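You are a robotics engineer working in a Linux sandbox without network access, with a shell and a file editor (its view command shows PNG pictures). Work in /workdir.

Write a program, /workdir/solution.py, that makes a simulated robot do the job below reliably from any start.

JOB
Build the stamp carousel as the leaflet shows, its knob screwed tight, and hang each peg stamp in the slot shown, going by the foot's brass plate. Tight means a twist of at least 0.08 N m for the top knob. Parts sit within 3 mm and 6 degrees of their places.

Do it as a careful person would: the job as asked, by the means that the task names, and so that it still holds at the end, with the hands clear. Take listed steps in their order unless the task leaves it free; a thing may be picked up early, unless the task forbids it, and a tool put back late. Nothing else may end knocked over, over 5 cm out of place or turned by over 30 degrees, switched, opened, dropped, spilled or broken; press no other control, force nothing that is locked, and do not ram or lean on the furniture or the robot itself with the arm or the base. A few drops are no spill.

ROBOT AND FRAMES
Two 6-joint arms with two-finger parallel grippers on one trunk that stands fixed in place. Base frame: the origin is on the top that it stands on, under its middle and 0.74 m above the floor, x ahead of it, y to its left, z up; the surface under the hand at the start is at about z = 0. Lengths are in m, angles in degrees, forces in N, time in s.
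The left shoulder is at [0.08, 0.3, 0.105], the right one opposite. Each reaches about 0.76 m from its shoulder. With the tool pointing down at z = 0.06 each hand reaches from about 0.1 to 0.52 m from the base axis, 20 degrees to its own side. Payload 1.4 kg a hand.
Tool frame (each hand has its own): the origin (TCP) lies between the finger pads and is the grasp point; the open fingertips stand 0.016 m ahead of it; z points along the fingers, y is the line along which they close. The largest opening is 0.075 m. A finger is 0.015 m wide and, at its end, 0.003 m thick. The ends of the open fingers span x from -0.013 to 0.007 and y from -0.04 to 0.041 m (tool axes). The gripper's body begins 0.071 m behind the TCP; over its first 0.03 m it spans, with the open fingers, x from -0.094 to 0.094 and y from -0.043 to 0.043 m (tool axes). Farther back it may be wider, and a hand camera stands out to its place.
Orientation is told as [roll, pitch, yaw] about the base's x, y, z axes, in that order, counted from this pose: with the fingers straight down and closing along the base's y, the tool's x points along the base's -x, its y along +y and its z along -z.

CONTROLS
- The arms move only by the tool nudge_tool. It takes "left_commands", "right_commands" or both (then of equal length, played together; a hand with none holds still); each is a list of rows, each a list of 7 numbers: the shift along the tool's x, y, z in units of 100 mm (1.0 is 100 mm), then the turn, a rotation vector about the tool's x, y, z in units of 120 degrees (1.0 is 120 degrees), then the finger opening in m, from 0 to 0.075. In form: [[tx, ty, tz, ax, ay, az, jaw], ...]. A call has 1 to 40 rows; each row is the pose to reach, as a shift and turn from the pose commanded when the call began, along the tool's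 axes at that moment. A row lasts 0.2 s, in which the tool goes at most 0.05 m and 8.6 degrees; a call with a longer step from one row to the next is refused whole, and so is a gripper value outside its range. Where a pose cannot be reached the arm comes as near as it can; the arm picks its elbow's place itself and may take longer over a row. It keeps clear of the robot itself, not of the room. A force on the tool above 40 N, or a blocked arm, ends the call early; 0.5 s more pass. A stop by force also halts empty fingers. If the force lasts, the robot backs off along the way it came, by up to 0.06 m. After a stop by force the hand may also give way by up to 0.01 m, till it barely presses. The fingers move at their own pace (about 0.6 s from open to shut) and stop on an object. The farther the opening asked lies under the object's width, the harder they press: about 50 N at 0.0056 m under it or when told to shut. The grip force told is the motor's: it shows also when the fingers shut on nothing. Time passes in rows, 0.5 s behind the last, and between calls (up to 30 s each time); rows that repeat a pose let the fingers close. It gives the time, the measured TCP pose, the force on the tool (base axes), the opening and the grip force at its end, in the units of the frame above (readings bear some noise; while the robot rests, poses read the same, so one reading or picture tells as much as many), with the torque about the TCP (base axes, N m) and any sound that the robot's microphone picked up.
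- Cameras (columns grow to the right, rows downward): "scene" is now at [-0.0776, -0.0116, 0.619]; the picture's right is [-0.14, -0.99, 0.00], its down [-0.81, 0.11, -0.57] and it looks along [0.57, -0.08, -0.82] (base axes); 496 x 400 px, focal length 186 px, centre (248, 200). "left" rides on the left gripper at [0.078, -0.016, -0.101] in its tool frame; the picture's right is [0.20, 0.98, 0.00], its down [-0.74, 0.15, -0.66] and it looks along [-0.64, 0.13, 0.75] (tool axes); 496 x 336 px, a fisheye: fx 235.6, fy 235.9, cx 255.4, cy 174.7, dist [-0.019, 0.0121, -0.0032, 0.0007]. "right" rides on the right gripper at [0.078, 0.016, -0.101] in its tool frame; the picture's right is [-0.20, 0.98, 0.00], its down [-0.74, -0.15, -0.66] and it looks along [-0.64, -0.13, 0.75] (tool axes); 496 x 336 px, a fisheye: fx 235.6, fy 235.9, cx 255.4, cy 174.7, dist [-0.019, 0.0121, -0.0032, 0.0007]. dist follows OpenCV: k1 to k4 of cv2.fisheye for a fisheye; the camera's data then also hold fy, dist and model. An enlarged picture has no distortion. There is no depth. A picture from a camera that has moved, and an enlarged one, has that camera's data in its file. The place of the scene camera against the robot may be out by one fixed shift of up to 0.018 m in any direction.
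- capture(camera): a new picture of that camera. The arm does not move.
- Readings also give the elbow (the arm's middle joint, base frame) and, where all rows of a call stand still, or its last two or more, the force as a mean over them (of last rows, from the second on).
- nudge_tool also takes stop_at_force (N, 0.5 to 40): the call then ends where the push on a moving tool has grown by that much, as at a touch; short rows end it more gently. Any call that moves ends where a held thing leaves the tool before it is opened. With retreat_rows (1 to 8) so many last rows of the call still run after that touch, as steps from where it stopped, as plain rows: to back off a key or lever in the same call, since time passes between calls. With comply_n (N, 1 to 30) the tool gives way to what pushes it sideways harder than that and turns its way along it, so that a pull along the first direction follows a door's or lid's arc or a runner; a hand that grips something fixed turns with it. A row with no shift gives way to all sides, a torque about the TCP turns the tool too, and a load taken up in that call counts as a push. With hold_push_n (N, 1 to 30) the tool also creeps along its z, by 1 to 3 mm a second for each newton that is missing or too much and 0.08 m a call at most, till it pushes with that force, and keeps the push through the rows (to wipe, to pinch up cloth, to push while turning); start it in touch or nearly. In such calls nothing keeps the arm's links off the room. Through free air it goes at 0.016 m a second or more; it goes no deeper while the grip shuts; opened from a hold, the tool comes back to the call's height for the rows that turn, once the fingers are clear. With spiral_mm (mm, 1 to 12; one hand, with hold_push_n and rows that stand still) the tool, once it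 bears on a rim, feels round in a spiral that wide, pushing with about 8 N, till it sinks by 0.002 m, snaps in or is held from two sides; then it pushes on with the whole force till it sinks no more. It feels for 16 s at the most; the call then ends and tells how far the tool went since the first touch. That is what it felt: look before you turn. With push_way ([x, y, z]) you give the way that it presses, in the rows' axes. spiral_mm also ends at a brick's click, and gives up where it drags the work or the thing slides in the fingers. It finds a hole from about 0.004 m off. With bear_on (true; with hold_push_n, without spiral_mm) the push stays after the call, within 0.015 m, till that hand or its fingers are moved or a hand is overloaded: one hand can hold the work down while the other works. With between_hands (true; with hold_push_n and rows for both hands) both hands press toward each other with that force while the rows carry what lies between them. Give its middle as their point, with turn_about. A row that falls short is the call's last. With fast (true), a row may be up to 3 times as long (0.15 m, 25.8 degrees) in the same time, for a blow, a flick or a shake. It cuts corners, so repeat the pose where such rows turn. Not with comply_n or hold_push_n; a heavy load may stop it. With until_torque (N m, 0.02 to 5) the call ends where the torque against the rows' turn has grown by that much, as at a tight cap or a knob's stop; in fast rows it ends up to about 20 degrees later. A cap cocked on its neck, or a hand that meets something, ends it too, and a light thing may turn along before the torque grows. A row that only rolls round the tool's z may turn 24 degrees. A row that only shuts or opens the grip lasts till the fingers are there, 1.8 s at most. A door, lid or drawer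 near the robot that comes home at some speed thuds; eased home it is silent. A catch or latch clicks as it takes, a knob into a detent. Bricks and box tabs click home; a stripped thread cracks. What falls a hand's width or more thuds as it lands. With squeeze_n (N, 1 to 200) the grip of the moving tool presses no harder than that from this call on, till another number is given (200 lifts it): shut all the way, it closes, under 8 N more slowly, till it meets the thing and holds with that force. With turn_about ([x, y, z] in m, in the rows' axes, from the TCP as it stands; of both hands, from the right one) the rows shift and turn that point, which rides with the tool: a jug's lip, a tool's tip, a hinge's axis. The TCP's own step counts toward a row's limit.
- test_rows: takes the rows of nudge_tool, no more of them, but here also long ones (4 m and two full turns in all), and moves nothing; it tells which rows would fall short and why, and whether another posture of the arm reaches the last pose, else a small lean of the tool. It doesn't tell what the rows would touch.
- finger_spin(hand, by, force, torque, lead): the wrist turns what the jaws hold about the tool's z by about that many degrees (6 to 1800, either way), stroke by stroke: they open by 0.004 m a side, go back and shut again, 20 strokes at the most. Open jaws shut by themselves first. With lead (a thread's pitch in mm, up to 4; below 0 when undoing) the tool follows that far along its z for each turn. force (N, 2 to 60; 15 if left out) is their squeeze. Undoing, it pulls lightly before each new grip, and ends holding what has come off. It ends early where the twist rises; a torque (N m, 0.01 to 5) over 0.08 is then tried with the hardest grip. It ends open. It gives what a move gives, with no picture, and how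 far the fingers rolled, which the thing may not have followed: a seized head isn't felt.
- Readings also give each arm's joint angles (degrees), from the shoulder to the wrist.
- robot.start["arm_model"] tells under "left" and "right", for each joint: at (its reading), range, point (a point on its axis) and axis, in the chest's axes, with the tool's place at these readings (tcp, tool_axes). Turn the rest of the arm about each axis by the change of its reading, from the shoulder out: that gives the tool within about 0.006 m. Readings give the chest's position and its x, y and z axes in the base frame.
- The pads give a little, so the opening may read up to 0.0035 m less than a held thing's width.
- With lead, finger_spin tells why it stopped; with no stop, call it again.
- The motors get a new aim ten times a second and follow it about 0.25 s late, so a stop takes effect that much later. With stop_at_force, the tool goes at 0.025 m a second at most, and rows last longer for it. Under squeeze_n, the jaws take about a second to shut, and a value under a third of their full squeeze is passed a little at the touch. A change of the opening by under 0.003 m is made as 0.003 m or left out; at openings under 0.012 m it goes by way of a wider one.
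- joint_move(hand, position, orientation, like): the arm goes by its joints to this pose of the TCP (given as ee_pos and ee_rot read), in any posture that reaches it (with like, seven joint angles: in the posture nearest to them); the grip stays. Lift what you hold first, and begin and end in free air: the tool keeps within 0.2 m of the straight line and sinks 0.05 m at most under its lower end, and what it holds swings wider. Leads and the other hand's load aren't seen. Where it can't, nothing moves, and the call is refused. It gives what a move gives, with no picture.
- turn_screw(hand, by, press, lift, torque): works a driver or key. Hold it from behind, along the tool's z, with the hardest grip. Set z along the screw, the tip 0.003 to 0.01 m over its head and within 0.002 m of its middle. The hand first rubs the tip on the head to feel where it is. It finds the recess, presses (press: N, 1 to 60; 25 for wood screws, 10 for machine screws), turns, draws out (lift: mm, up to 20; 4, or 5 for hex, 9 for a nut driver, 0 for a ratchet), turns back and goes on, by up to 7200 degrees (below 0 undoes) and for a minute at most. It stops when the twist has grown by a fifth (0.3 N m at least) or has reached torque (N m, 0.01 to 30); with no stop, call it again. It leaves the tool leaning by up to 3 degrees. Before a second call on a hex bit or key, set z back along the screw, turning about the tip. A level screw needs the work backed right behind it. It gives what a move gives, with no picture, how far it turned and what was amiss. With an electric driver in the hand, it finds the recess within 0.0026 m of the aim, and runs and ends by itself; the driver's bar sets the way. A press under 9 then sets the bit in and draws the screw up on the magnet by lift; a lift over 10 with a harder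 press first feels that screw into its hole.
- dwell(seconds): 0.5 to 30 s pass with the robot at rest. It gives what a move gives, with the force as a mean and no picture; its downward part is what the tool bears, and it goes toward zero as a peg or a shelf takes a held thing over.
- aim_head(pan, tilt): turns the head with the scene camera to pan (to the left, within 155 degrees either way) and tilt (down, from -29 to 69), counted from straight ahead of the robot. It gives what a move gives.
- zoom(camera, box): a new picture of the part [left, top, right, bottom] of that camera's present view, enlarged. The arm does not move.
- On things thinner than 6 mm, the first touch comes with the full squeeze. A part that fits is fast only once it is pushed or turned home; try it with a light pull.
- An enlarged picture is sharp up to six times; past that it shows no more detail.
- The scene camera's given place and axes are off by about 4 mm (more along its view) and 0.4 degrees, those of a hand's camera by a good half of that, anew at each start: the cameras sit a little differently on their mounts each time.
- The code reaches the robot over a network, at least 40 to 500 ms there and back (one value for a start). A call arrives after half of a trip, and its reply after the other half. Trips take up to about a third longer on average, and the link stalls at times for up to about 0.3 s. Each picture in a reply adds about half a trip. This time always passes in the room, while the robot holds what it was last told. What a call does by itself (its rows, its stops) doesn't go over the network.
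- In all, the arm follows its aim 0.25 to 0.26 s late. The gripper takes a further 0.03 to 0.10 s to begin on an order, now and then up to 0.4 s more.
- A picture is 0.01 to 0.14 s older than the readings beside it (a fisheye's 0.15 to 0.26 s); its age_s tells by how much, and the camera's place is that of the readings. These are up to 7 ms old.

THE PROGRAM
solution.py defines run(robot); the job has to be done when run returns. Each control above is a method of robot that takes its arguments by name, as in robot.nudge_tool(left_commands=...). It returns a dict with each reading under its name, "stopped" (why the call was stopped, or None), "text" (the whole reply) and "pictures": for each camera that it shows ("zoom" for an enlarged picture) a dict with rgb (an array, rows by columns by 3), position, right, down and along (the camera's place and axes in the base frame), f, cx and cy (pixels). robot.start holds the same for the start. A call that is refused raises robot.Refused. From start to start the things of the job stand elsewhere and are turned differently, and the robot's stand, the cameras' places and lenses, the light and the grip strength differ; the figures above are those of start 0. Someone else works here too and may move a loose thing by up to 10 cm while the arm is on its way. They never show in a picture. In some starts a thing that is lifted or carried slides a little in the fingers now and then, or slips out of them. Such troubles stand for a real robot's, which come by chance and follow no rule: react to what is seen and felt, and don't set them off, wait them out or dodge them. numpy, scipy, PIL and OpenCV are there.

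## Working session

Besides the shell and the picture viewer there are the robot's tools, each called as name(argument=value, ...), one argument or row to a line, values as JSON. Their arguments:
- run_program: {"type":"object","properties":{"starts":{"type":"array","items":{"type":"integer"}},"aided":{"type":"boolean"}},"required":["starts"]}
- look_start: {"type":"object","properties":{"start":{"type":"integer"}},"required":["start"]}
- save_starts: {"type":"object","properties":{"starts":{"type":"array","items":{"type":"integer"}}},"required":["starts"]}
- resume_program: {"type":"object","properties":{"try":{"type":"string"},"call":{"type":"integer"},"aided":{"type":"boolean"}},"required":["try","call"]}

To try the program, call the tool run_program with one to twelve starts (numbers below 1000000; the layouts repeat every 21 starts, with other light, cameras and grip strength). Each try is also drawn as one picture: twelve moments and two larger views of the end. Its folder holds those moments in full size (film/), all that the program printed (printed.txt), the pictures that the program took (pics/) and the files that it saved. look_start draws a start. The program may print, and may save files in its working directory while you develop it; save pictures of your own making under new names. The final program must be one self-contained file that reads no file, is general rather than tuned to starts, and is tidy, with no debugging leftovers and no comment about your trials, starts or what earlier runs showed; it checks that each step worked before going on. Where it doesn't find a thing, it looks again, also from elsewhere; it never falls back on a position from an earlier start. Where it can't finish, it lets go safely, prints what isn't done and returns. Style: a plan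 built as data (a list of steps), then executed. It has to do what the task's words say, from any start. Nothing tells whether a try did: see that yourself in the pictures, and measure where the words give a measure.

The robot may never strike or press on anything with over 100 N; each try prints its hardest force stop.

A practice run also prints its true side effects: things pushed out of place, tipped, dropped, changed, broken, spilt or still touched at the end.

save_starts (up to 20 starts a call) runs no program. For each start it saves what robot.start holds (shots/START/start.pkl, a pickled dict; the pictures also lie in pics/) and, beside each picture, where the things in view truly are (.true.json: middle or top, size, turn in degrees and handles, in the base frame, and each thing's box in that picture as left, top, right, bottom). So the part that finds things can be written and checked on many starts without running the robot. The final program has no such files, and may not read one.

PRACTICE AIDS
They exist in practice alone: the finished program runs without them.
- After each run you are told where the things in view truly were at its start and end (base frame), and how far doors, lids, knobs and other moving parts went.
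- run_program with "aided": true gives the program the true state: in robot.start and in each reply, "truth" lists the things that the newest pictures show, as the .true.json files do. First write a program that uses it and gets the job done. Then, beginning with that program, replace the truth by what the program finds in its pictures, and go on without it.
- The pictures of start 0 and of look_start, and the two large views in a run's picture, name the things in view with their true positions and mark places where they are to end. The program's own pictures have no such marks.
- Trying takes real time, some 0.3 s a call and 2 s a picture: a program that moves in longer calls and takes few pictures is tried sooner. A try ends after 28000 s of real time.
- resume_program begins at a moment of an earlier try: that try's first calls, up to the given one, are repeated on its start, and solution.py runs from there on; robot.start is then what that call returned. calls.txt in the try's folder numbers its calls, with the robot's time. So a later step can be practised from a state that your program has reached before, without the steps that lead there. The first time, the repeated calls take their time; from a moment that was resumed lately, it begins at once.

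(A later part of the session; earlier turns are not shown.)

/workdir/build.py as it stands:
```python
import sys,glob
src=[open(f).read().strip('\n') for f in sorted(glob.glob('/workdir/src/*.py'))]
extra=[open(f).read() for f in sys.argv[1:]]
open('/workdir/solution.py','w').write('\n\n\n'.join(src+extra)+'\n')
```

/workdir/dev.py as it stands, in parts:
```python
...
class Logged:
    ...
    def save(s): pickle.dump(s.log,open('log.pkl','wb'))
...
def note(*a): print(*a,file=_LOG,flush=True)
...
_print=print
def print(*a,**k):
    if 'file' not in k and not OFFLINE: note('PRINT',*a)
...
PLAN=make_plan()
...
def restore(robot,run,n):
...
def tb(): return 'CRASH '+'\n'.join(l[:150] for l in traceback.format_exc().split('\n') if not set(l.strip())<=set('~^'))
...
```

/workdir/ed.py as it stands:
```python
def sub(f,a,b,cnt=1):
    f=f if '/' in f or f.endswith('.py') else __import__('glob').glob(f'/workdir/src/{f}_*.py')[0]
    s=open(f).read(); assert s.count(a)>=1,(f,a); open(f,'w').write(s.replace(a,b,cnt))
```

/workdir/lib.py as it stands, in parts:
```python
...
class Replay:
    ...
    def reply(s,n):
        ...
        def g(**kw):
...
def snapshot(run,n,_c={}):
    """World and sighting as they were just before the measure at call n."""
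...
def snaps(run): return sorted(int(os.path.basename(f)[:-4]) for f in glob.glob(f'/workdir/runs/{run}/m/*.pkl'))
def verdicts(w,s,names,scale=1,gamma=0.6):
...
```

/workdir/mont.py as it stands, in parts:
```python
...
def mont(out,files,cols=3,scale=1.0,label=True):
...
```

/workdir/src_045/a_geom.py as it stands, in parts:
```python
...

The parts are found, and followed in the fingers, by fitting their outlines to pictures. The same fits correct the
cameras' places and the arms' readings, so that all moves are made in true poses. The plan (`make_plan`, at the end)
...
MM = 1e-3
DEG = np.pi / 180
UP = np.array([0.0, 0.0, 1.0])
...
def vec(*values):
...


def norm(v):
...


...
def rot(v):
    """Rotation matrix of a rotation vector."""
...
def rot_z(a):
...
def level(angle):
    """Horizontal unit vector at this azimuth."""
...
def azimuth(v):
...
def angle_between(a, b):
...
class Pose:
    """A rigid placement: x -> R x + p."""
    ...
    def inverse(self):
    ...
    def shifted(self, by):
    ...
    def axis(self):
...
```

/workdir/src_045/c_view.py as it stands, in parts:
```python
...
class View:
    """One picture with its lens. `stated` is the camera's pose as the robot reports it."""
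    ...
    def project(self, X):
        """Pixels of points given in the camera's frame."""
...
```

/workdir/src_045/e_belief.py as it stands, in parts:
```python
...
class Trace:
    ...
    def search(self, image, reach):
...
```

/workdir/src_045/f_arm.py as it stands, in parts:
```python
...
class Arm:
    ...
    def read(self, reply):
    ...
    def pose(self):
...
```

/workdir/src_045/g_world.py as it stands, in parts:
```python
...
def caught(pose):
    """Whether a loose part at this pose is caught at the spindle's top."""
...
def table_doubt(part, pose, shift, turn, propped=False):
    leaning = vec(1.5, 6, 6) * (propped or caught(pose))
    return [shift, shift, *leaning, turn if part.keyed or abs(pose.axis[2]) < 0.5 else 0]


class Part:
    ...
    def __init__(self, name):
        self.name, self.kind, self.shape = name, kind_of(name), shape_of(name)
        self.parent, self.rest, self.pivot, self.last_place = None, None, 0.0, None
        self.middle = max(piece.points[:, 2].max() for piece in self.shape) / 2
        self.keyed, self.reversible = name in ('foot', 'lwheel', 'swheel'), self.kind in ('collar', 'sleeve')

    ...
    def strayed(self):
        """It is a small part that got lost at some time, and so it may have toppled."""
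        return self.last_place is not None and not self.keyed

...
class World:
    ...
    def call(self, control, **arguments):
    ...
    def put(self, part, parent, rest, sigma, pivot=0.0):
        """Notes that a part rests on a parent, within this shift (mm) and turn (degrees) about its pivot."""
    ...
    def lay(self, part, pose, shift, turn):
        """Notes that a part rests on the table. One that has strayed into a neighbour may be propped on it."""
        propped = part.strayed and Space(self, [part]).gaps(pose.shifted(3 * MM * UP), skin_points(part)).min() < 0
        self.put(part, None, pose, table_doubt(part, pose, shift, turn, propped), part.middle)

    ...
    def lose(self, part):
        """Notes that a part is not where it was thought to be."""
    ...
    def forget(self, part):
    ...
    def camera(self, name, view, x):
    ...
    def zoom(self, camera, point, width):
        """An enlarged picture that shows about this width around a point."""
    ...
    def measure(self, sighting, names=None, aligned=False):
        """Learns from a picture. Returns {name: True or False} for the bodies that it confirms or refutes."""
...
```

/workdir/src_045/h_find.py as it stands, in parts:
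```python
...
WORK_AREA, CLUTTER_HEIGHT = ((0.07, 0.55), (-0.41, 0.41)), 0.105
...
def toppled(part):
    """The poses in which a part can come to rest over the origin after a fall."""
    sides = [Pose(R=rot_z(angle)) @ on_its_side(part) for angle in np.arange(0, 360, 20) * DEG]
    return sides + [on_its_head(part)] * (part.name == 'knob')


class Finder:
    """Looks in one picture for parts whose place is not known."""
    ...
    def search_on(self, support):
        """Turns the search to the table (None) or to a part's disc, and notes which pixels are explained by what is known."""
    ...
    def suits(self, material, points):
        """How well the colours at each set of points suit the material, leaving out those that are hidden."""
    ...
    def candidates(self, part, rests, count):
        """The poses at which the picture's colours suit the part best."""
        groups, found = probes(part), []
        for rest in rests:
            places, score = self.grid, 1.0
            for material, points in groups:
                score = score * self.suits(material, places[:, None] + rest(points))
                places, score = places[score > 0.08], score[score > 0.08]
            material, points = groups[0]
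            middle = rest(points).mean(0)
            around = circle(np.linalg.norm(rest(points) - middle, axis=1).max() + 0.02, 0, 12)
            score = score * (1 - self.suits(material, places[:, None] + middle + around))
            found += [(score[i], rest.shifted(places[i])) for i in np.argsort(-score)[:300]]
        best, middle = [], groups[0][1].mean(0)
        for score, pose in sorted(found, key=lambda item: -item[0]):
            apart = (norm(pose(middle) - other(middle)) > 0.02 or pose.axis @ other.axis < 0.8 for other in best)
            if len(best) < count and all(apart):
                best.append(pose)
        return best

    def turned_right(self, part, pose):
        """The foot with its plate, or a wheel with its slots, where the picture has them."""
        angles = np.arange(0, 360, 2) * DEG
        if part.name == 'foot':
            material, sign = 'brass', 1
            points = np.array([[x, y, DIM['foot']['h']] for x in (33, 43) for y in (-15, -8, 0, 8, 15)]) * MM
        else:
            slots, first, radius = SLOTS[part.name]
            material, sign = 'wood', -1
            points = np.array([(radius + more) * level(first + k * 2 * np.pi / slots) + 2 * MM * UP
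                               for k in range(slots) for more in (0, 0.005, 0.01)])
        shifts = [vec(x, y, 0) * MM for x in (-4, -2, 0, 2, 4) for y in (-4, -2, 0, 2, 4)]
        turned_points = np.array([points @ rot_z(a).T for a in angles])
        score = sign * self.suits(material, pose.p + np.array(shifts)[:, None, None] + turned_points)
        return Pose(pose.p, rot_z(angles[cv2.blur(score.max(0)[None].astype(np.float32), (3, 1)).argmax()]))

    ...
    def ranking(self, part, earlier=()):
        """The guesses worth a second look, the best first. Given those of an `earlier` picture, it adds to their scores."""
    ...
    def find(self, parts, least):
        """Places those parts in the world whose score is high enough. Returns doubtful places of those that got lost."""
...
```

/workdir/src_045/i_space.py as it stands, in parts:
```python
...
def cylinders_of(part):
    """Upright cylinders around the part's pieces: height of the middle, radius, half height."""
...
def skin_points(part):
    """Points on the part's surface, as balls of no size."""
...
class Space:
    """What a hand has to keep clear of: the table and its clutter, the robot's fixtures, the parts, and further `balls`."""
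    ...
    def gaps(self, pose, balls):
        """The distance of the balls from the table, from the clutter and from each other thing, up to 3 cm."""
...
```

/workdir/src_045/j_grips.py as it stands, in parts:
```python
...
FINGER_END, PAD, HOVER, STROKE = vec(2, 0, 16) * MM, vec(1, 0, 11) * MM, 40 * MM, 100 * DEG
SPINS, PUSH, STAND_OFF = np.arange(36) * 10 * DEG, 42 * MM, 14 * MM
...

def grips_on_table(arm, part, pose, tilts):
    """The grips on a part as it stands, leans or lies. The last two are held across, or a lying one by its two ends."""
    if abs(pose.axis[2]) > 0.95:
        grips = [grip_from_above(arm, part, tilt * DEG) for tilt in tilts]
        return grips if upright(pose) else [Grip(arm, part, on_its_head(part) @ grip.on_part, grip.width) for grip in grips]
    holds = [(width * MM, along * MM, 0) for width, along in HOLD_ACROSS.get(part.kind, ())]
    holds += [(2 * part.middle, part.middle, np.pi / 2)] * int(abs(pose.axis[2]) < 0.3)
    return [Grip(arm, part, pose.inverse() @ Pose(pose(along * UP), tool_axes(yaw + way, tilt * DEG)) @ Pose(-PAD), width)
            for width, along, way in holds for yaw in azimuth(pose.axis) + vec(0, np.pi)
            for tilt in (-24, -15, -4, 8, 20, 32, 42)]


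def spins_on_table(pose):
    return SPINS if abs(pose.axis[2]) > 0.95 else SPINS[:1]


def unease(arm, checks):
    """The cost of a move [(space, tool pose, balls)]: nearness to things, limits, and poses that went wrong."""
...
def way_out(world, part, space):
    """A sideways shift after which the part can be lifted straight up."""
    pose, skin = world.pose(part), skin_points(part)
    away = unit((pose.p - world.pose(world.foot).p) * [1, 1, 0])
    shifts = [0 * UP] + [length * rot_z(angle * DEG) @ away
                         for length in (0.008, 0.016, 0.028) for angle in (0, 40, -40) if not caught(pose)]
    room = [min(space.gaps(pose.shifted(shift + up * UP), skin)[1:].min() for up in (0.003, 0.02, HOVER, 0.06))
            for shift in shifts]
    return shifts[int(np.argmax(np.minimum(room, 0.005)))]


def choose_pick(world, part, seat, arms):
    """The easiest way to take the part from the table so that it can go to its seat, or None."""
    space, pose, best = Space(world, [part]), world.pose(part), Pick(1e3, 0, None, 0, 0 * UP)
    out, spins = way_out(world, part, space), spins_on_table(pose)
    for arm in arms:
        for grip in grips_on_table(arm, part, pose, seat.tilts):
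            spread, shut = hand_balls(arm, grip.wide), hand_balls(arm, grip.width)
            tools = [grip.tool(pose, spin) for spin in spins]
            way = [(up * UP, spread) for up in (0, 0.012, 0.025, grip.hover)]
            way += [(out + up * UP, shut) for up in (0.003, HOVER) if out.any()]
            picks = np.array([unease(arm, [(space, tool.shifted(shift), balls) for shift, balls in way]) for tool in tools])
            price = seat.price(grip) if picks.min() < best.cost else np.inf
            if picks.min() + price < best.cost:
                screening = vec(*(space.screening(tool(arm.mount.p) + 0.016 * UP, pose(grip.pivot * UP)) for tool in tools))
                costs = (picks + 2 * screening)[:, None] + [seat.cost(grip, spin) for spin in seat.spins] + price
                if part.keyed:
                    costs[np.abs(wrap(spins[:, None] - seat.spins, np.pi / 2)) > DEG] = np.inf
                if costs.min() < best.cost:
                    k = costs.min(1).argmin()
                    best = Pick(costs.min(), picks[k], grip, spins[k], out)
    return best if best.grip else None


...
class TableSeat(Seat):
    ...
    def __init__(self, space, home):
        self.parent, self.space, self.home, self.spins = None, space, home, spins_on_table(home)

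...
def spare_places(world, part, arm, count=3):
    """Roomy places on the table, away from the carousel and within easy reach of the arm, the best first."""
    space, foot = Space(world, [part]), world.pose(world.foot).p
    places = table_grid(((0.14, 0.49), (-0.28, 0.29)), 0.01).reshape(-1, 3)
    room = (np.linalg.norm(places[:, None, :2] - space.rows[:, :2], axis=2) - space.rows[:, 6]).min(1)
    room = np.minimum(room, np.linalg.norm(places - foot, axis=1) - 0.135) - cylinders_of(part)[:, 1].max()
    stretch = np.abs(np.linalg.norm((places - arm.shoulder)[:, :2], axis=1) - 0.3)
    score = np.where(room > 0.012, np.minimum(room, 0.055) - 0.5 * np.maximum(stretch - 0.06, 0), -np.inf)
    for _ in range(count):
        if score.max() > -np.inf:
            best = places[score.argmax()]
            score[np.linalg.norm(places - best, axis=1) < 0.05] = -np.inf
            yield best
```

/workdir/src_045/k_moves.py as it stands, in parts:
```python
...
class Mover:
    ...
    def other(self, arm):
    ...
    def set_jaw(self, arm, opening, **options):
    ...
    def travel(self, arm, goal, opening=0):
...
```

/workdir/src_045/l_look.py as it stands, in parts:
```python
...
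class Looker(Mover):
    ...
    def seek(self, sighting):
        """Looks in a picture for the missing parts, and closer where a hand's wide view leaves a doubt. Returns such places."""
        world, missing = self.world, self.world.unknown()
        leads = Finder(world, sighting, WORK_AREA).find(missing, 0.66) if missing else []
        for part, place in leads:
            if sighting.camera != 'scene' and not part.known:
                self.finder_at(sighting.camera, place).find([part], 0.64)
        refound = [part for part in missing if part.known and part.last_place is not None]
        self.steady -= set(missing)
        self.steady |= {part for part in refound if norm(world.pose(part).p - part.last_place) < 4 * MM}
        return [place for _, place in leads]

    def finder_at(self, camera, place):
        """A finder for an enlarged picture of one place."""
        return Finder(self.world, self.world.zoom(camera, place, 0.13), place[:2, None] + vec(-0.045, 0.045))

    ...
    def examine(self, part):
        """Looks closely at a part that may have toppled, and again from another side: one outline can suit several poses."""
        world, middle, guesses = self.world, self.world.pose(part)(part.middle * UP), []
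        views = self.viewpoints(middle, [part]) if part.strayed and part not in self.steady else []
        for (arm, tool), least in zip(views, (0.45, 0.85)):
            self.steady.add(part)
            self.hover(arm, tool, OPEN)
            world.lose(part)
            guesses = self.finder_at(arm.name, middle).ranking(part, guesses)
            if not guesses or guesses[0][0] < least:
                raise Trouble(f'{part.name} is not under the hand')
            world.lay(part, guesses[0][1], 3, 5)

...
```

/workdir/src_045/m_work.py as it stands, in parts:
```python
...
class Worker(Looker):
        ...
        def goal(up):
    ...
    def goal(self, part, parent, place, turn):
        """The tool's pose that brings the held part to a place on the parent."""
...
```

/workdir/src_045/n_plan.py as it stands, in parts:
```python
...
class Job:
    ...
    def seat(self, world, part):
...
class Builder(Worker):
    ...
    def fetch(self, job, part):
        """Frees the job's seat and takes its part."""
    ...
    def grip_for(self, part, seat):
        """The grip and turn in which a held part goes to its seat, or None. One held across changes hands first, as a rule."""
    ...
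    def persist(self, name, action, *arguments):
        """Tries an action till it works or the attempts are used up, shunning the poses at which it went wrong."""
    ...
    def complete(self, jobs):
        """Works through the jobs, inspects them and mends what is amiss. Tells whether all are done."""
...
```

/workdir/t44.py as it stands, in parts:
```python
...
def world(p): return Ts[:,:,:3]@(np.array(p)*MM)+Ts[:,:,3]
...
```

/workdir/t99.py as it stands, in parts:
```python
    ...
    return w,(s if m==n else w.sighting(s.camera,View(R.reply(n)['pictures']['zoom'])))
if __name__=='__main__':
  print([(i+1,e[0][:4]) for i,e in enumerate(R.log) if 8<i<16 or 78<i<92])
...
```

```bash
cd /workdir && cat > p48.py <<'EOF'
from ed import sub
sub('g','''    leaning = vec(1.5, 6, 6) * (propped or caught(pose))''','''    leaning = vec(max(1.5, 0.1 * part.radius / MM), 6, 6) * (propped or caught(pose))''')
sub('g','''        self.keyed, self.reversible =''','''        self.radius = max(np.hypot(*piece.points[:, :2].T).max() for piece in self.shape)
        self.keyed, self.reversible =''')
sub('g','''        """It is a small part that got lost at some time, and so it may have toppled."""
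        return self.last_place is not None and not self.keyed''','''        """It got lost at some time, and so it may have toppled or lean on something."""
        return self.last_place is not None and self.name != 'foot\'''')
sub('g','''        """Notes that a part rests on the table. One that has strayed into a neighbour may be propped on it."""
        propped = part.strayed and Space(self, [part]).gaps(pose.shifted(3 * MM * UP), skin_points(part)).min() < 0
        self.put(part, None, pose, table_doubt(part, pose, shift, turn, propped), part.middle)''','''        """Notes that a part rests on the table. One that has strayed into a neighbour is propped on it, as is a tilted wheel."""
        tilted = part.keyed and norm(pose.axis[:2]) > 1e-6
        crowded = part.strayed and Space(self, [part]).gaps(pose.shifted(3 * MM * UP), skin_points(part)).min() < 0
        self.put(part, None, pose, table_doubt(part, pose, shift, turn, tilted or crowded), part.middle)''')
sub('h','''    """The poses in which a part can come to rest over the origin after a fall."""
''','''    """The poses in which a part can come to rest over the origin after a fall. A wheel leans, with its rim on the ground."""
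    if part.keyed:
        return [Pose(part.radius * np.sin(tilt) * UP, rot(tilt * level(angle)))
                for tilt in vec(10, 22, 34) * DEG for angle in np.arange(0, 360, 30) * DEG]
''')
sub('h','''            apart = (norm(pose(middle) - other(middle)) > 0.02 or pose.axis @ other.axis < 0.8 for other in best)''',
'''            apart = (norm(pose(middle) - other(middle)) > 0.02 or pose.axis @ other.axis < alike for other in best)''')
sub('h','''        best, middle = [], groups[0][1].mean(0)''','''        best, middle, alike = [], groups[0][1].mean(0), 0.97 if part.keyed else 0.8''')
sub('h','''        turned_points = np.array([points @ rot_z(a).T for a in angles])
        score = sign * self.suits(material, pose.p + np.array(shifts)[:, None, None] + turned_points)
        return Pose(pose.p, rot_z(angles[cv2.blur(score.max(0)[None].astype(np.float32), (3, 1)).argmax()]))''',
'''        turned_points = np.array([points @ rot_z(a).T for a in angles])
        score = sign * self.suits(material, pose(np.array(shifts)[:, None, None] + turned_points))
        return pose @ Pose(R=rot_z(angles[cv2.blur(score.max(0)[None].astype(np.float32), (3, 1)).argmax()]))''')
sub('j','''    if abs(pose.axis[2]) > 0.95:
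        grips = [grip_from_above''','''    if on_end(part, pose):
        grips = [grip_from_above''')
sub('j','''def grips_on_table(arm, part, pose, tilts):
    """The grips on a part as it stands, leans or lies. The last two are held across, or a lying one by its two ends."""''',
'''def on_end(part, pose):
    """Whether a part stands on one of its ends. A wheel counts as standing even where it leans."""
    return part.keyed or abs(pose.axis[2]) > 0.95


def grips_on_table(arm, part, pose, tilts):
    """The grips on a part as it stands, leans or lies. The last two are held across, or a lying one by its two ends."""''')
sub('j','''def spins_on_table(pose):
    return SPINS if abs(pose.axis[2]) > 0.95 else SPINS[:1]


''','')
sub('j','way_out(world, part, space), spins_on_table(pose)','way_out(world, part, space), SPINS if on_end(part, pose) else SPINS[:1]')
sub('j','None, space, home, spins_on_table(home)','None, space, home, SPINS if abs(home.axis[2]) > 0.95 else SPINS[:1]')
sub('j','for length in (0.008, 0.016, 0.028) for angle','for length in (0.008, 0.016, 0.028, 0.042) for angle')
sub('j',' - 0.135) - cylinders_of(part)[:, 1].max()',' - 0.135) - part.radius')
sub('l','if part.strayed and part not in self.steady else []','if part.strayed and not part.keyed and part not in self.steady else []')
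sub('l','''                self.finder_at(sighting.camera, place).find([part], 0.64)''','''                self.finder_at(sighting.camera, part, place).find([part], 0.64)''')
sub('l','''    def finder_at(self, camera, place):
        """A finder for an enlarged picture of one place."""
        return Finder(self.world, self.world.zoom(camera, place, 0.13), place[:2, None] + vec(-0.045, 0.045))''','''    def finder_at(self, camera, part, place):
        """A finder for an enlarged picture of one place where a part may be."""
        sighting = self.world.zoom(camera, place, max(0.13, 3 * part.radius))
        return Finder(self.world, sighting, place[:2, None] + vec(-0.045, 0.045))''')
sub('l','self.finder_at(arm.name, middle)','self.finder_at(arm.name, part, middle)')
EOF
python3 p48.py && grep -n "class Pose" -A22 src/a_geom.py | grep -n "__call__" -A3; cat > t104.py <<'EOF'
from lib import *
run='045_start114'; R=Replay(run)
def pano(n):
    t=[R.reply(k)['pictures']['zoom'] for k in range(n-5,n+1)]
    return View(dict(t[0],rgb=np.vstack([np.hstack([x['rgb'] for x in t[i:i+3]]) for i in (0,3)])))
def state(n):
    w,s,_=snapshot(run,n)
    if s.camera=='scene': s=w.sighting('scene',pano(n))
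    w.measure(s); return w,s
if __name__=='__main__':
  ims=[]
  for n in map(int,sys.argv[1:]):
    w,s=state(n); c=w.parts['swheel']; w.forget(c); c.last_place=0*UP; t=time.time()
    F=Finder(w,s,WORK_AREA); g=F.ranking(c); print(n,s.camera,'%.1fs'%(time.time()-t))
    for sc,p in g[:5]: print('   %.2f'%sc,p(c.middle*UP)*1e3,p.axis,'tilt %.1f yaw %.0f low %.1f'%(angle_between(p.axis,UP)/DEG,azimuth(p.R[:,0])/DEG%90,p(c.shape[0].points-4*MM*UP)[:,2].min()*1e3))
    if g:
        w.lay(c,g[0][1],0,0); im=verdicts(w,s,['swheel']); u=s.view.project(w.camera(s.camera,s.view,w.belief.x)[0].inverse()(g[0][1].p)); z=1.5 if s.camera=='scene' else 2.8
        ims.append(cv2.warpAffine(im,np.array([[z,0,170-z*u[0]],[0,z,170-z*u[1]]]),(340,340)))
  mont('o.png',ims,4)
EOF
python3 t104.py 342 347 350 355 358 370
```

```text
11:100-    def __call__(self, points):
12-101-        return np.asarray(points) @ self.R.T + self.p
13-102-
14-103-    def inverse(self):
342 scene 6.4s
   0.98 [241.88 -36.12  35.17] [-0.38 -0.13  0.92] tilt 23.5 yaw 81 low 5.2
   0.97 [242.39 -36.15  34.25] [-0.38 -0.13  0.92] tilt 23.4 yaw 84 low 4.3
   0.97 [242.36 -36.14  34.34] [-0.38 -0.13  0.92] tilt 23.4 yaw 84 low 4.4
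   0.97 [242.17 -36.14  34.65] [-0.38 -0.13  0.92] tilt 23.5 yaw 81 low 4.7
   0.96 [242.24 -36.17  34.53] [-0.37 -0.13  0.92] tilt 23.4 yaw 82 low 4.6
347 left 7.6s
   0.95 [245.64 -39.68  27.86] [-0.37 -0.13  0.92] tilt 23.2 yaw 80 low -1.8
   0.95 [248.16 -49.89  20.1 ] [-0.37 -0.11  0.92] tilt 22.9 yaw 79 low -9.4
   0.93 [247.9  -48.57  21.14] [-0.37 -0.11  0.92] tilt 22.9 yaw 80 low -8.4
   0.92 [243.74 -32.87  33.1 ] [-0.37 -0.14  0.92] tilt 23.4 yaw 80 low 3.2
   0.91 [242.95 -29.15  35.77] [-0.36 -0.16  0.92] tilt 23.2 yaw 82 low 6.0
350 left 8.3s
   0.94 [239.33 -51.71  19.82] [-0.37 -0.11  0.92] tilt 22.7 yaw 86 low -9.5
   0.94 [239.48 -51.29  19.94] [-0.37 -0.12  0.92] tilt 22.7 yaw 83 low -9.4
   0.93 [244.33 -38.34  28.75] [-0.37 -0.13  0.92] tilt 23.2 yaw 86 low -1.0
   0.89 [244.37 -38.54  28.59] [-0.37 -0.14  0.92] tilt 23.3 yaw 65 low -1.2
   0.86 [249.24 -24.94  37.83] [-0.38 -0.14  0.91] tilt 24.0 yaw 52 low 7.4
355 left 8.5s
   0.98 [244.37 -35.94  31.17] [-0.37 -0.12  0.92] tilt 22.8 yaw 84 low 1.7
   0.98 [244.51 -35.98  30.93] [-0.37 -0.12  0.92] tilt 22.8 yaw 84 low 1.5
   0.98 [243.97 -35.81  31.79] [-0.37 -0.13  0.92] tilt 23.1 yaw 84 low 2.2
   0.97 [243.72 -35.72  32.18] [-0.37 -0.13  0.92] tilt 23.2 yaw 84 low 2.4
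   0.97 [244.28 -35.84  31.48] [-0.36 -0.12  0.92] tilt 22.4 yaw 80 low 2.4
358 left 7.5s
   0.94 [244.97 -39.13  27.77] [-0.38 -0.12  0.92] tilt 23.7 yaw 84 low -2.4
   0.93 [246.14 -44.42  22.93] [-0.38 -0.12  0.92] tilt 23.2 yaw 79 low -6.8
   0.92 [244.09 -35.17  31.36] [-0.38 -0.13  0.92] tilt 23.7 yaw 85 low 1.2
   0.92 [246.38 -45.44  21.93] [-0.38 -0.11  0.92] tilt 23.1 yaw 83 low -7.8
   0.92 [246.29 -44.49  22.87] [-0.38 -0.11  0.92] tilt 23.3 yaw 80 low -7.0
370 right 7.1s
   0.99 [243.76 -36.37  31.95] [-0.37 -0.13  0.92] tilt 23.0 yaw 84 low 2.4
   0.99 [243.63 -36.38  32.09] [-0.37 -0.13  0.92] tilt 23.4 yaw 85 low 2.2
   0.98 [243.92 -36.39  31.65] [-0.37 -0.13  0.92] tilt 23.2 yaw 84 low 1.9
   0.98 [243.36 -36.44  32.61] [-0.37 -0.14  0.92] tilt 23.5 yaw 81 low 2.6
   0.98 [243.96 -36.37  31.65] [-0.37 -0.13  0.92] tilt 22.9 yaw 85 low 2.2
```

View /workdir/o.png

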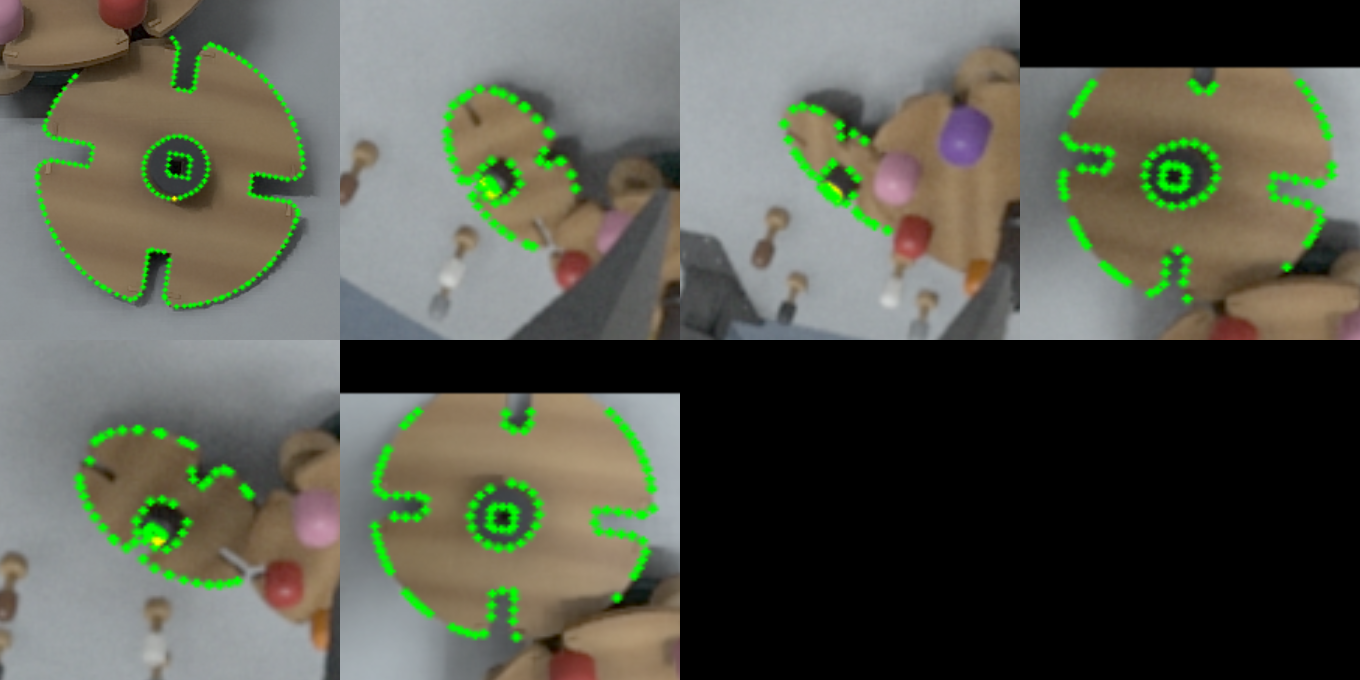

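```bash
cd /workdir && cat > t105.py <<'EOF'
from t104 import *
ns=[n for n in snaps(run) if 342<=n<=445]
for n in ns[int(sys.argv[1])::2]:
    try: w,s=state(n)
    except Exception as e: print(n,'skip',repr(e)[:60]); continue
    c=w.parts['swheel']; w.forget(c); c.last_place=0*UP
    g=Finder(w,s,WORK_AREA).ranking(c); d=[norm(p(c.middle*UP)-vec(.243,-.036,.03)) for _,p in g]
    good=[(sc,x) for (sc,p),x in zip(g,d) if x<0.03]; bad=[(sc,p) for (sc,p),x in zip(g,d) if x>=0.03]
    print(n,s.camera,'true %.2f off %.0f'%(good[0][0],good[0][1]*1e3) if good else 'true -','| ghost %.2f'%bad[0][0]+str((bad[0][1].p*1e3).round()) if bad else '',flush=True)
EOF
(timeout 550 python3 t105.py 0 > a.txt 2>&1 &) ; timeout 550 python3 t105.py 1 > b.txt 2>&1; sleep 10; sort -n a.txt b.txt; grep -H "^find.*wheel:.*@" runs/0[34]*/dev.txt | grep -v "045_start114" | cut -c1-150 | head -20
```

```text
342 scene true 0.98 off 5 
344 right true 0.94 off 2 
347 left true 0.95 off 5 | ghost 0.44[250. -65.   0.]
350 left true 0.94 off 19 | ghost 0.50[233. -68.   0.]
353 left true - 
355 left true 0.98 off 2 
358 left true 0.94 off 4 | ghost 0.49[249. -60.   0.]
362 right true 0.95 off 5 | ghost 0.51[255.  -8.  -7.]
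365 right true 0.93 off 4 
368 right true - 
370 right true 0.99 off 2 
373 right true 0.96 off 2 
377 left true - 
379 left true - 
381 left true 0.94 off 3 
383 left true 0.94 off 3 
385 left true 0.95 off 2 | ghost 0.50[256. -45.  -7.]
388 right true 0.93 off 2 | ghost 0.42[339.  73.  97.]
390 right true 0.93 off 2 | ghost 0.42[224.  -3.   0.]
392 right true 0.89 off 5 | ghost 0.78[225.  -8.  10.]
394 right true 0.89 off 1 | ghost 0.75[217. -18.  10.]
401 scene true 0.98 off 5 
403 right true 0.95 off 2 
406 left true 0.94 off 16 | ghost 0.49[251. -64.   0.]
409 left true 0.94 off 10 | ghost 0.47[233. -68.   0.]
412 left true - 
414 left true 0.98 off 2 
417 left true 0.95 off 4 | ghost 0.48[248. -60.   0.]
421 right true 0.96 off 6 
424 right true 0.93 off 2 
427 left true - 
434 scene true 0.98 off 5 
436 right true 0.94 off 2 
439 left true 0.95 off 16 | ghost 0.49[250. -65.   0.]
442 left true 0.92 off 22 | ghost 0.49[235. -66.   0.]
445 left true - 
runs/030_start26/dev.txt:find right lwheel:1.00@[ 447.1 -277.5    0. ][0. 0. 1.]
runs/037_start58/dev.txt:find right  lwheel:1.00@[ 411.  -124.9    0. ][0. 0. 1.]
runs/040_start78/dev.txt:find scene zoom lwheel:1.00@[ 425. -136.    0.][0. 0. 1.]
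runs/040_start81/dev.txt:find scene zoom swheel:0.99@[159.6 -60.5   0. ][0. 0. 1.]
runs/040_start82/dev.txt:find right  swheel:0.97@[205. -57.   0.][0. 0. 1.]
runs/042_start90/dev.txt:find left  swheel:0.95@[164.8 -50.6   0. ][0. 0. 1.]
runs/042_start91/dev.txt:find scene zoom swheel:0.92@[202.7 -71.3   0. ][0. 0. 1.]
runs/045_start112/dev.txt:find scene zoom lwheel:0.98@[ 422.5 -175.6    0. ][0. 0. 1.]
```

```bash
cd /workdir && cat > t106.py <<'EOF'
import t104,re
from t104 import *
for r in ['030_start26','037_start58','040_start78','040_start81','040_start82','042_start90','042_start91','045_start112'][int(sys.argv[1])::2]:
    L=open(f'runs/{r}/dev.txt').read().split('\n'); i=next(k for k,l in enumerate(L) if re.match(r'find.*wheel:[^ ]*@',l))
    n=int(next(l for l in L[i::-1] if ' see ' in l).split()[0]); name=re.search(r'(.wheel):[^ ]*@',L[i]).group(1)
    t104.run=r; t104.R=Replay(r)
    try: w,s=state(n)
    except Exception as e: print(r,n,'skip',repr(e)[:80]); continue
    c=w.parts[name]; w.forget(c); c.last_place=0*UP; t=time.time()
    g=Finder(w,s,WORK_AREA).ranking(c); print(r,L[i][:70],'%.0fs'%(time.time()-t))
    for sc,p in g[:3]: print('   %.2f'%sc,p.p*1e3,'tilt %.1f yaw %.1f'%(angle_between(p.axis,UP)/DEG,azimuth(p.R[:,0])/DEG%45))
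EOF
(timeout 550 python3 t106.py 0 > a.txt 2>&1 &) ; timeout 550 python3 t106.py 1 > b.txt 2>&1; sleep 10; cat a.txt b.txt
```

```text
030_start26 find right lwheel:1.00@[ 447.1 -277.5    0. ][0. 0. 1.] 7s
   1.00 [ 447.02 -277.32    0.  ] tilt 0.0 yaw 41.1
   0.99 [ 447.16 -277.4    -0.28] tilt 0.1 yaw 41.1
   0.99 [ 447.09 -277.36   -0.23] tilt 0.0 yaw 41.1
040_start78 find scene zoom lwheel:1.00@[ 425. -136.    0.][0. 0. 1.] 5s
   1.00 [ 425.03 -135.94    0.  ] tilt 0.0 yaw 4.2
   0.98 [ 425.3  -136.01   -0.4 ] tilt 0.1 yaw 4.2
   0.97 [ 425.29 -136.01   -0.4 ] tilt 0.1 yaw 4.2
040_start82 find right  swheel:0.97@[205. -57.   0.][0. 0. 1.] 8s
   0.97 [205.04 -56.94   0.  ] tilt 0.0 yaw 32.5
   0.95 [203.26 -57.9    1.59] tilt 0.3 yaw 32.5
   0.94 [203.63 -57.74   1.32] tilt 0.2 yaw 32.5
042_start91 find scene zoom swheel:0.92@[202.7 -71.3   0. ][0. 0. 1.] 7s
   0.97 [201.22 -70.94   3.17] tilt 0.2 yaw 7.7
   0.97 [201.05 -70.87   3.54] tilt 0.1 yaw 7.6
   0.96 [201.19 -70.91   3.24] tilt 0.2 yaw 7.7
037_start58 find right  lwheel:1.00@[ 411.  -124.9    0. ][0. 0. 1.] 7s
   0.98 [ 411.06 -124.91   -0.16] tilt 0.2 yaw 3.1
   0.98 [ 410.98 -124.97   -0.09] tilt 0.2 yaw 3.1
   0.98 [ 411.03 -124.94    0.  ] tilt 0.0 yaw 3.1
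040_start81 find scene zoom swheel:0.99@[159.6 -60.5   0. ][0. 0. 1.] 7s
   0.96 [158.16 -60.12   3.79] tilt 0.3 yaw 27.5
   0.96 [158.34 -60.15   3.37] tilt 0.2 yaw 27.4
   0.96 [158.36 -60.16   3.32] tilt 0.2 yaw 27.4
042_start90 find left  swheel:0.95@[164.8 -50.6   0. ][0. 0. 1.] 8s
   0.97 [164.67 -50.65   0.  ] tilt 0.0 yaw 10.9
   0.95 [165.44 -49.86   1.32] tilt 0.3 yaw 11.0
   0.95 [165.73 -49.64   1.66] tilt 0.2 yaw 11.1
045_start112 find scene zoom lwheel:0.98@[ 422.5 -175.6    0. ][0. 0. 1.] 6s
   1.00 [ 422.51 -175.61    0.  ] tilt 0.0 yaw 37.2
   0.98 [ 422.31 -175.56    0.18] tilt 0.0 yaw 37.2
   0.98 [ 422.41 -175.59    0.06] tilt 0.0 yaw 37.2
```

```bash
cd /workdir && cat > p49.py <<'EOF'
from ed import sub
sub('h','''        for support in [None] + discs:
            self.search_on(support)
            for rests, count, bias in (([Pose()], 2 if part.keyed else 5, 0.02), (toppled(part), 10, 0))[:1 + part.strayed]:
''','''        ways = [([Pose()], 2 if part.keyed else 5, 0.02), (toppled(part), 10, -0.06 * part.keyed)]
        for support in [None] + discs:
            self.search_on(support)
            for rests, count, bias in ways[:1 + part.strayed]:
''')
EOF
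python3 p49.py; cat > exp20.py <<'EOF'
def run(robot):
    robot=Logged(robot)
    try:
        k=restore(robot,'045_start114',342); w=k.world; job=PLAN[5][0]
        w.bound_for={w.parts['swheel']:job.seat(w,w.parts['swheel'])}
        k.persist('recover',k.recover); k.complete(PLAN[5]); k.persist('clearing the hands',k.wind_up); print(job.done)
    except Exception: note(tb()); _print('CRASH')
    finally: robot.save()
EOF
python3 build.py dev.py exp20.py
```

```text
(no output)
```

resume_program(
  try="045_start114",
  call=342,
)

```text
start 114: the program ran to its end; ended at 563 s after 34 calls; force stops 0; side effects: none; picture: runs/046_start114/film.png
truly, at the start (base frame, m): carousel foot middle [0.356, 0.018, 0.073], turned -83.0 degrees; brass collar middle [0.43, 0.275, 0.004], turned 162.0 degrees; spindle sleeve middle [0.487, 0.062, 0.018], turned -152.0 degrees; large slotted wheel middle [0.41, -0.208, 0.009], turned -87.0 degrees; spindle sleeve middle [0.424, 0.167, 0.018], turned -180.0 degrees; small slotted wheel middle [0.162, -0.046, 0.009], turned -95.0 degrees; brass collar middle [0.48, 0.174, 0.004], turned -178.0 degrees; large red peg stamp middle [0.212, 0.082, 0.027], turned -160.0 degrees; large orange peg stamp middle [0.372, 0.237, 0.027], turned 169.0 degrees; large yellow peg stamp middle [0.183, 0.301, 0.027], turned 166.0 degrees; large green peg stamp middle [0.373, 0.123, 0.027], turned -170.0 degrees; large teal peg stamp middle [0.26, 0.082, 0.027], turned -174.0 degrees; large blue peg stamp middle [0.233, 0.145, 0.027], turned -168.0 degrees; large purple peg stamp middle [0.29, 0.138, 0.027], turned 172.0 degrees; large pink peg stamp middle [0.263, 0.194, 0.027], turned 172.0 degrees; small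 white peg stamp middle [0.272, -0.158, 0.024], turned -165.0 degrees
truly, at the end (base frame, m): carousel foot middle [0.356, 0.018, 0.073], turned -83.0 degrees; brass collar middle [0.43, 0.275, 0.004], turned 162.0 degrees; large slotted wheel middle [0.356, 0.019, 0.065], turned -82.0 degrees; spindle sleeve middle [0.356, 0.019, 0.092], turned 157.0 degrees; small slotted wheel middle [0.355, 0.018, 0.119], turned -82.0 degrees; large red peg stamp middle [0.3, -0.015, 0.053], turned 162.0 degrees; large orange peg stamp middle [0.34, -0.045, 0.053], turned 95.0 degrees; large yellow peg stamp middle [0.389, -0.037, 0.053], turned 87.0 degrees; large green peg stamp middle [0.419, 0.002, 0.053], turned -83.0 degrees; large teal peg stamp middle [0.412, 0.052, 0.053], turned -133.0 degrees; large blue peg stamp middle [0.372, 0.082, 0.053], turned 138.0 degrees; large purple peg stamp middle [0.322, 0.074, 0.053], turned 145.0 degrees; large pink peg stamp middle [0.292, 0.035, 0.053], turned -172.0 degrees; small white peg stamp middle [0.272, -0.158, 0.024], turned -165.0 degrees; small black peg stamp middle [0.167, -0.246, 0.024], turned -165.0 degrees; small grey peg stamp middle [0.292, -0.225, 0.024], turned 153.0 degrees
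True
```

```bash
cd /workdir && cut -c1-230 runs/046_start114/dev.txt
```

```text
348 see scene zoom n=452 low=
  rank swheel 0.91@[242.4 -36.2  34.3][-0.4 -0.1  0.9] 0.91@[241.8 -36.1  35.2][-0.4 -0.1  0.9] 0.91@[242.2 -36.1  34.6][-0.4 -0.1  0.9]
find scene zoom swheel:0.97@[245.3 -34.9  26.9][-0.4 -0.1  0.9]
END recover calls 6 real 9 cpu 8
CHECKPOINT 349 recover
===== swheel left tilt 28 spin 20 cost 0.7/0.1 at [245.3 -34.9  26.9] out [-14.5  -6.9   0. ]
350 move left 21 t=530.5 at=[234.2 -32.3 102.4] miss=[ 0.9 -0.1  0.  -0.1 -0.1 -0. ] w=39.0 F=[0.9, -0.5, 1.2] T=[0.05, 0.01, -0.05]  
351 see left full n=303 low= dtool=[-1.   0.2 -1.5  0.5 -0.1 -0.2]
352 move left 7 t=532.8 at=[237.9 -32.5  61.2] miss=[ 0.1 -0.  -0.2  0.  -0.2 -0. ] w=39.0 F=[-0.4, -0.6, 0.8] T=[-0.02, -0.01, 0.01]  
353 see left zoom n=215 low= dtool=[ 1.1  0.9 -0.3  0.1 -0.1  0.2]
354 move left 5 t=534.5 at=[238.1 -32.9  44. ] miss=[-0.7  0.2  0.7  0.1 -0.2 -0.3] w=39.0 F=[-0.4, 0.3, 0.6] T=[0.03, -0.01, 0.04]  
355 move left 3 t=536.3 at=[237.9 -32.5  43. ] miss=[-0.1 -0.4  1.4  0.1  0.1 -0.1] w=23.0 F=[0.7, 0.0, -0.2] T=[0.0, 0.03, -0.02]  
356 move left 11 t=539.0 at=[222.8 -39.5  81.5] miss=[ 0.5 -0.1  1.9 -0.1 -0.   0.2] w=23.0 F=[0.3, -0.5, -1.0] T=[-0.01, -0.01, 0.0]  
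357 move left 15 t=542.7 at=[356.3  22.5 185.7] miss=[-1.8  0.2 -1.4  0.3  0.5 -0.3] w=23.0 F=[-0.2, 0.9, -0.5] T=[0.01, -0.04, 0.01]  
358 see left full n=214 low=sleeve1:0.42/16 dtool=[ 0.5  0.7  0.   0.2 -0.1  0.1] held swheel 0.99/80 off=[-0.5 -0.1 -0.5 -0.2  0.1 -0.3] onfoot=[ -2.3   0.5 164.5] lean=[ 0.6 -0.3] yaw=90.7
359 see left full n=216 low=sleeve1:0.42/16 dtool=[-0.  -0.   0.1  0.   0.   0. ] held swheel 0.99/82 off=[-0.5 -0.1 -0.5 -0.2  0.1 -0.3] onfoot=[ -2.3   0.6 164.5] lean=[ 0.6 -0.3] yaw=90.7
360 see left zoom n=255 low= dtool=[-0.2  0.1  0.1 -0.  -0.   0. ] held swheel 0.96/159 off=[-0.5 -0.1 -0.5 -0.2 -0.  -0.2] onfoot=[ -2.1   0.5 164.6] lean=[ 0.7 -0.4] yaw=90.7
361 move left 4 t=545.4 at=[355.1  23.3 172.6] miss=[-0.4  0.  -0.2 -0.2 -0.4 -0.2] w=23.0 F=[1.1, -0.3, 0.9] T=[-0.03, 0.0, 0.03]  
362 see left full n=197 low=sleeve1:0.13/10! dtool=[-0.1  0.   0.1  0.   0.  -0. ] held swheel 0.99/74 off=[-0.5 -0.  -0.4 -0.3  0.1 -0.2] onfoot=[ -0.1   0.2 151.2] lean=[-0.3  0.4] yaw=90.2
363 see left zoom n=188 low= dtool=[-0.1  0.   0.2  0.  -0.   0. ] held swheel 0.97/152 off=[-0.5 -0.  -0.4 -0.3  0.  -0.2] onfoot=[ -0.1   0.2 151.4] lean=[-0.3  0.4] yaw=90.2
364 move left 6 t=547.8 at=[353.8  23.5 159.6] miss=[ 1.   0.   0.9 -0.4 -0.4 -0. ] w=23.0 F=[1.0, 0.0, 0.4] T=[-0.01, 0.0, 0.0]  
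365 see left full n=207 low= dtool=[ 0.2  0.4 -0.2  0.1 -0.   0.1] held swheel 1.00/68 off=[-0.5 -0.  -0.4 -0.4  0.1 -0.3] onfoot=[  0.8  -0.7 138. ] lean=[-0.3  0.6] yaw=90.2
366 see left zoom n=131 low= dtool=[-0. -0.  0. -0. -0. -0.] held swheel 0.99/126 off=[-0.5 -0.  -0.5 -0.4 -0.  -0.3] onfoot=[  0.9  -0.7 138.1] lean=[-0.2  0.5] yaw=90.2
367 move left 3 t=549.6 at=[354.6  24.  159.3] miss=[ 0.1 -0.6  1.  -0.2  0.1  0. ] w=23.0 F=[1.4, -1.1, -0.4] T=[0.06, -0.03, 0.01]  
368 move left 6 t=551.4 at=[354.6  24.5 145.1] miss=[ 0.1 -1.3  0.2 -0.   0.1  0.1] w=23.0 F=[0.9, -1.1, 0.9] T=[0.03, -0.02, 0.04]  
369 move left 4 t=552.8 at=[354.3  24.4 131.9] miss=[ 0.4 -1.1  0.4  0.   0.1  0. ] w=23.0 F=[0.8, -0.4, 1.5] T=[0.01, 0.0, 0.03]  
370 move left 3 t=553.9 at=[354.5  23.4 132.9] miss=[ 0.1  0.4 -0.8  0.2  0.1  0.1] w=32.8 F=[-0.1, 0.4, 0.4] T=[0.01, -0.01, 0.01]  
371 move left 8 t=556.1 at=[354.2  22.  177.1] miss=[ 0.3  1.2 -0.2  0.2  0.2  0.1] w=32.8 F=[-0.8, 1.0, -1.6] T=[-0.04, 0.02, -0.03]  
372 see left full n=168 low= dtool=[ 0.1  0.2 -0.1  0.1  0.  -0. ]
373 see left zoom n=180 low= dtool=[-0.  -0.1  0.2  0.   0.   0. ]
DONE the small wheel off [ 0.6 -0.5  0.7] [ 0.1  0.1 -0.3] wheel [ 0.1  0.1 -0.3] calls 24 real 36 cpu 4
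CHECKPOINT 374 the small wheel
375 move left 17 t=561.6 at=[219.7 358.2 252.6] miss=[ 0.1  1.6 -2.8 -0.1  0.2  0.3] w=32.8 F=[0.0, -0.4, -0.5] T=[0.01, -0.01, 0.0]  
END clearing the hands calls 1 real 2 cpu 0
CHECKPOINT 376 clearing the hands
PRINT True
```

```bash
cd /workdir && grep -n "CHECKPOINT.*upper sleeve" runs/045_start114/dev.txt; cat > exp21.py <<'EOF'
RAD,ANG=72,200
def run(robot):
    robot=Logged(robot)
    try:
        k=restore(robot,'045_start114',323); w=k.world; job=PLAN[5][0]; part=w.parts['swheel']
        k.fetch(job,part); a=part.parent; w.bound_for={part:job.seat(w,part)}; job.part=part
        here=w.pose(part); to=w.pose(w.foot).p+RAD*MM*level(ANG*DEG)+0.165*UP
        _,turn=k.grip_for(part,job.seat(w,part)); g=k.goal(part,w.foot,Pose(0.165*UP),turn).shifted(RAD*MM*level(ANG*DEG))
        k.travel(a,g); k.set_jaw(a,0.05) if 0 else None
        w.lose(part); k.set_jaw(a,0.045); w.call('dwell',seconds=1.5); a.way_back=[a.pose.shifted(HOVER*UP)]
        k.persist('recover',k.recover); k.complete(PLAN[5]); k.persist('clearing the hands',k.wind_up); print(job.done)
    except Exception: note(tb()); _print('CRASH')
    finally: robot.save()
EOF
python3 build.py dev.py exp21.py
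```

```text
351:CHECKPOINT 323 the upper sleeve
```

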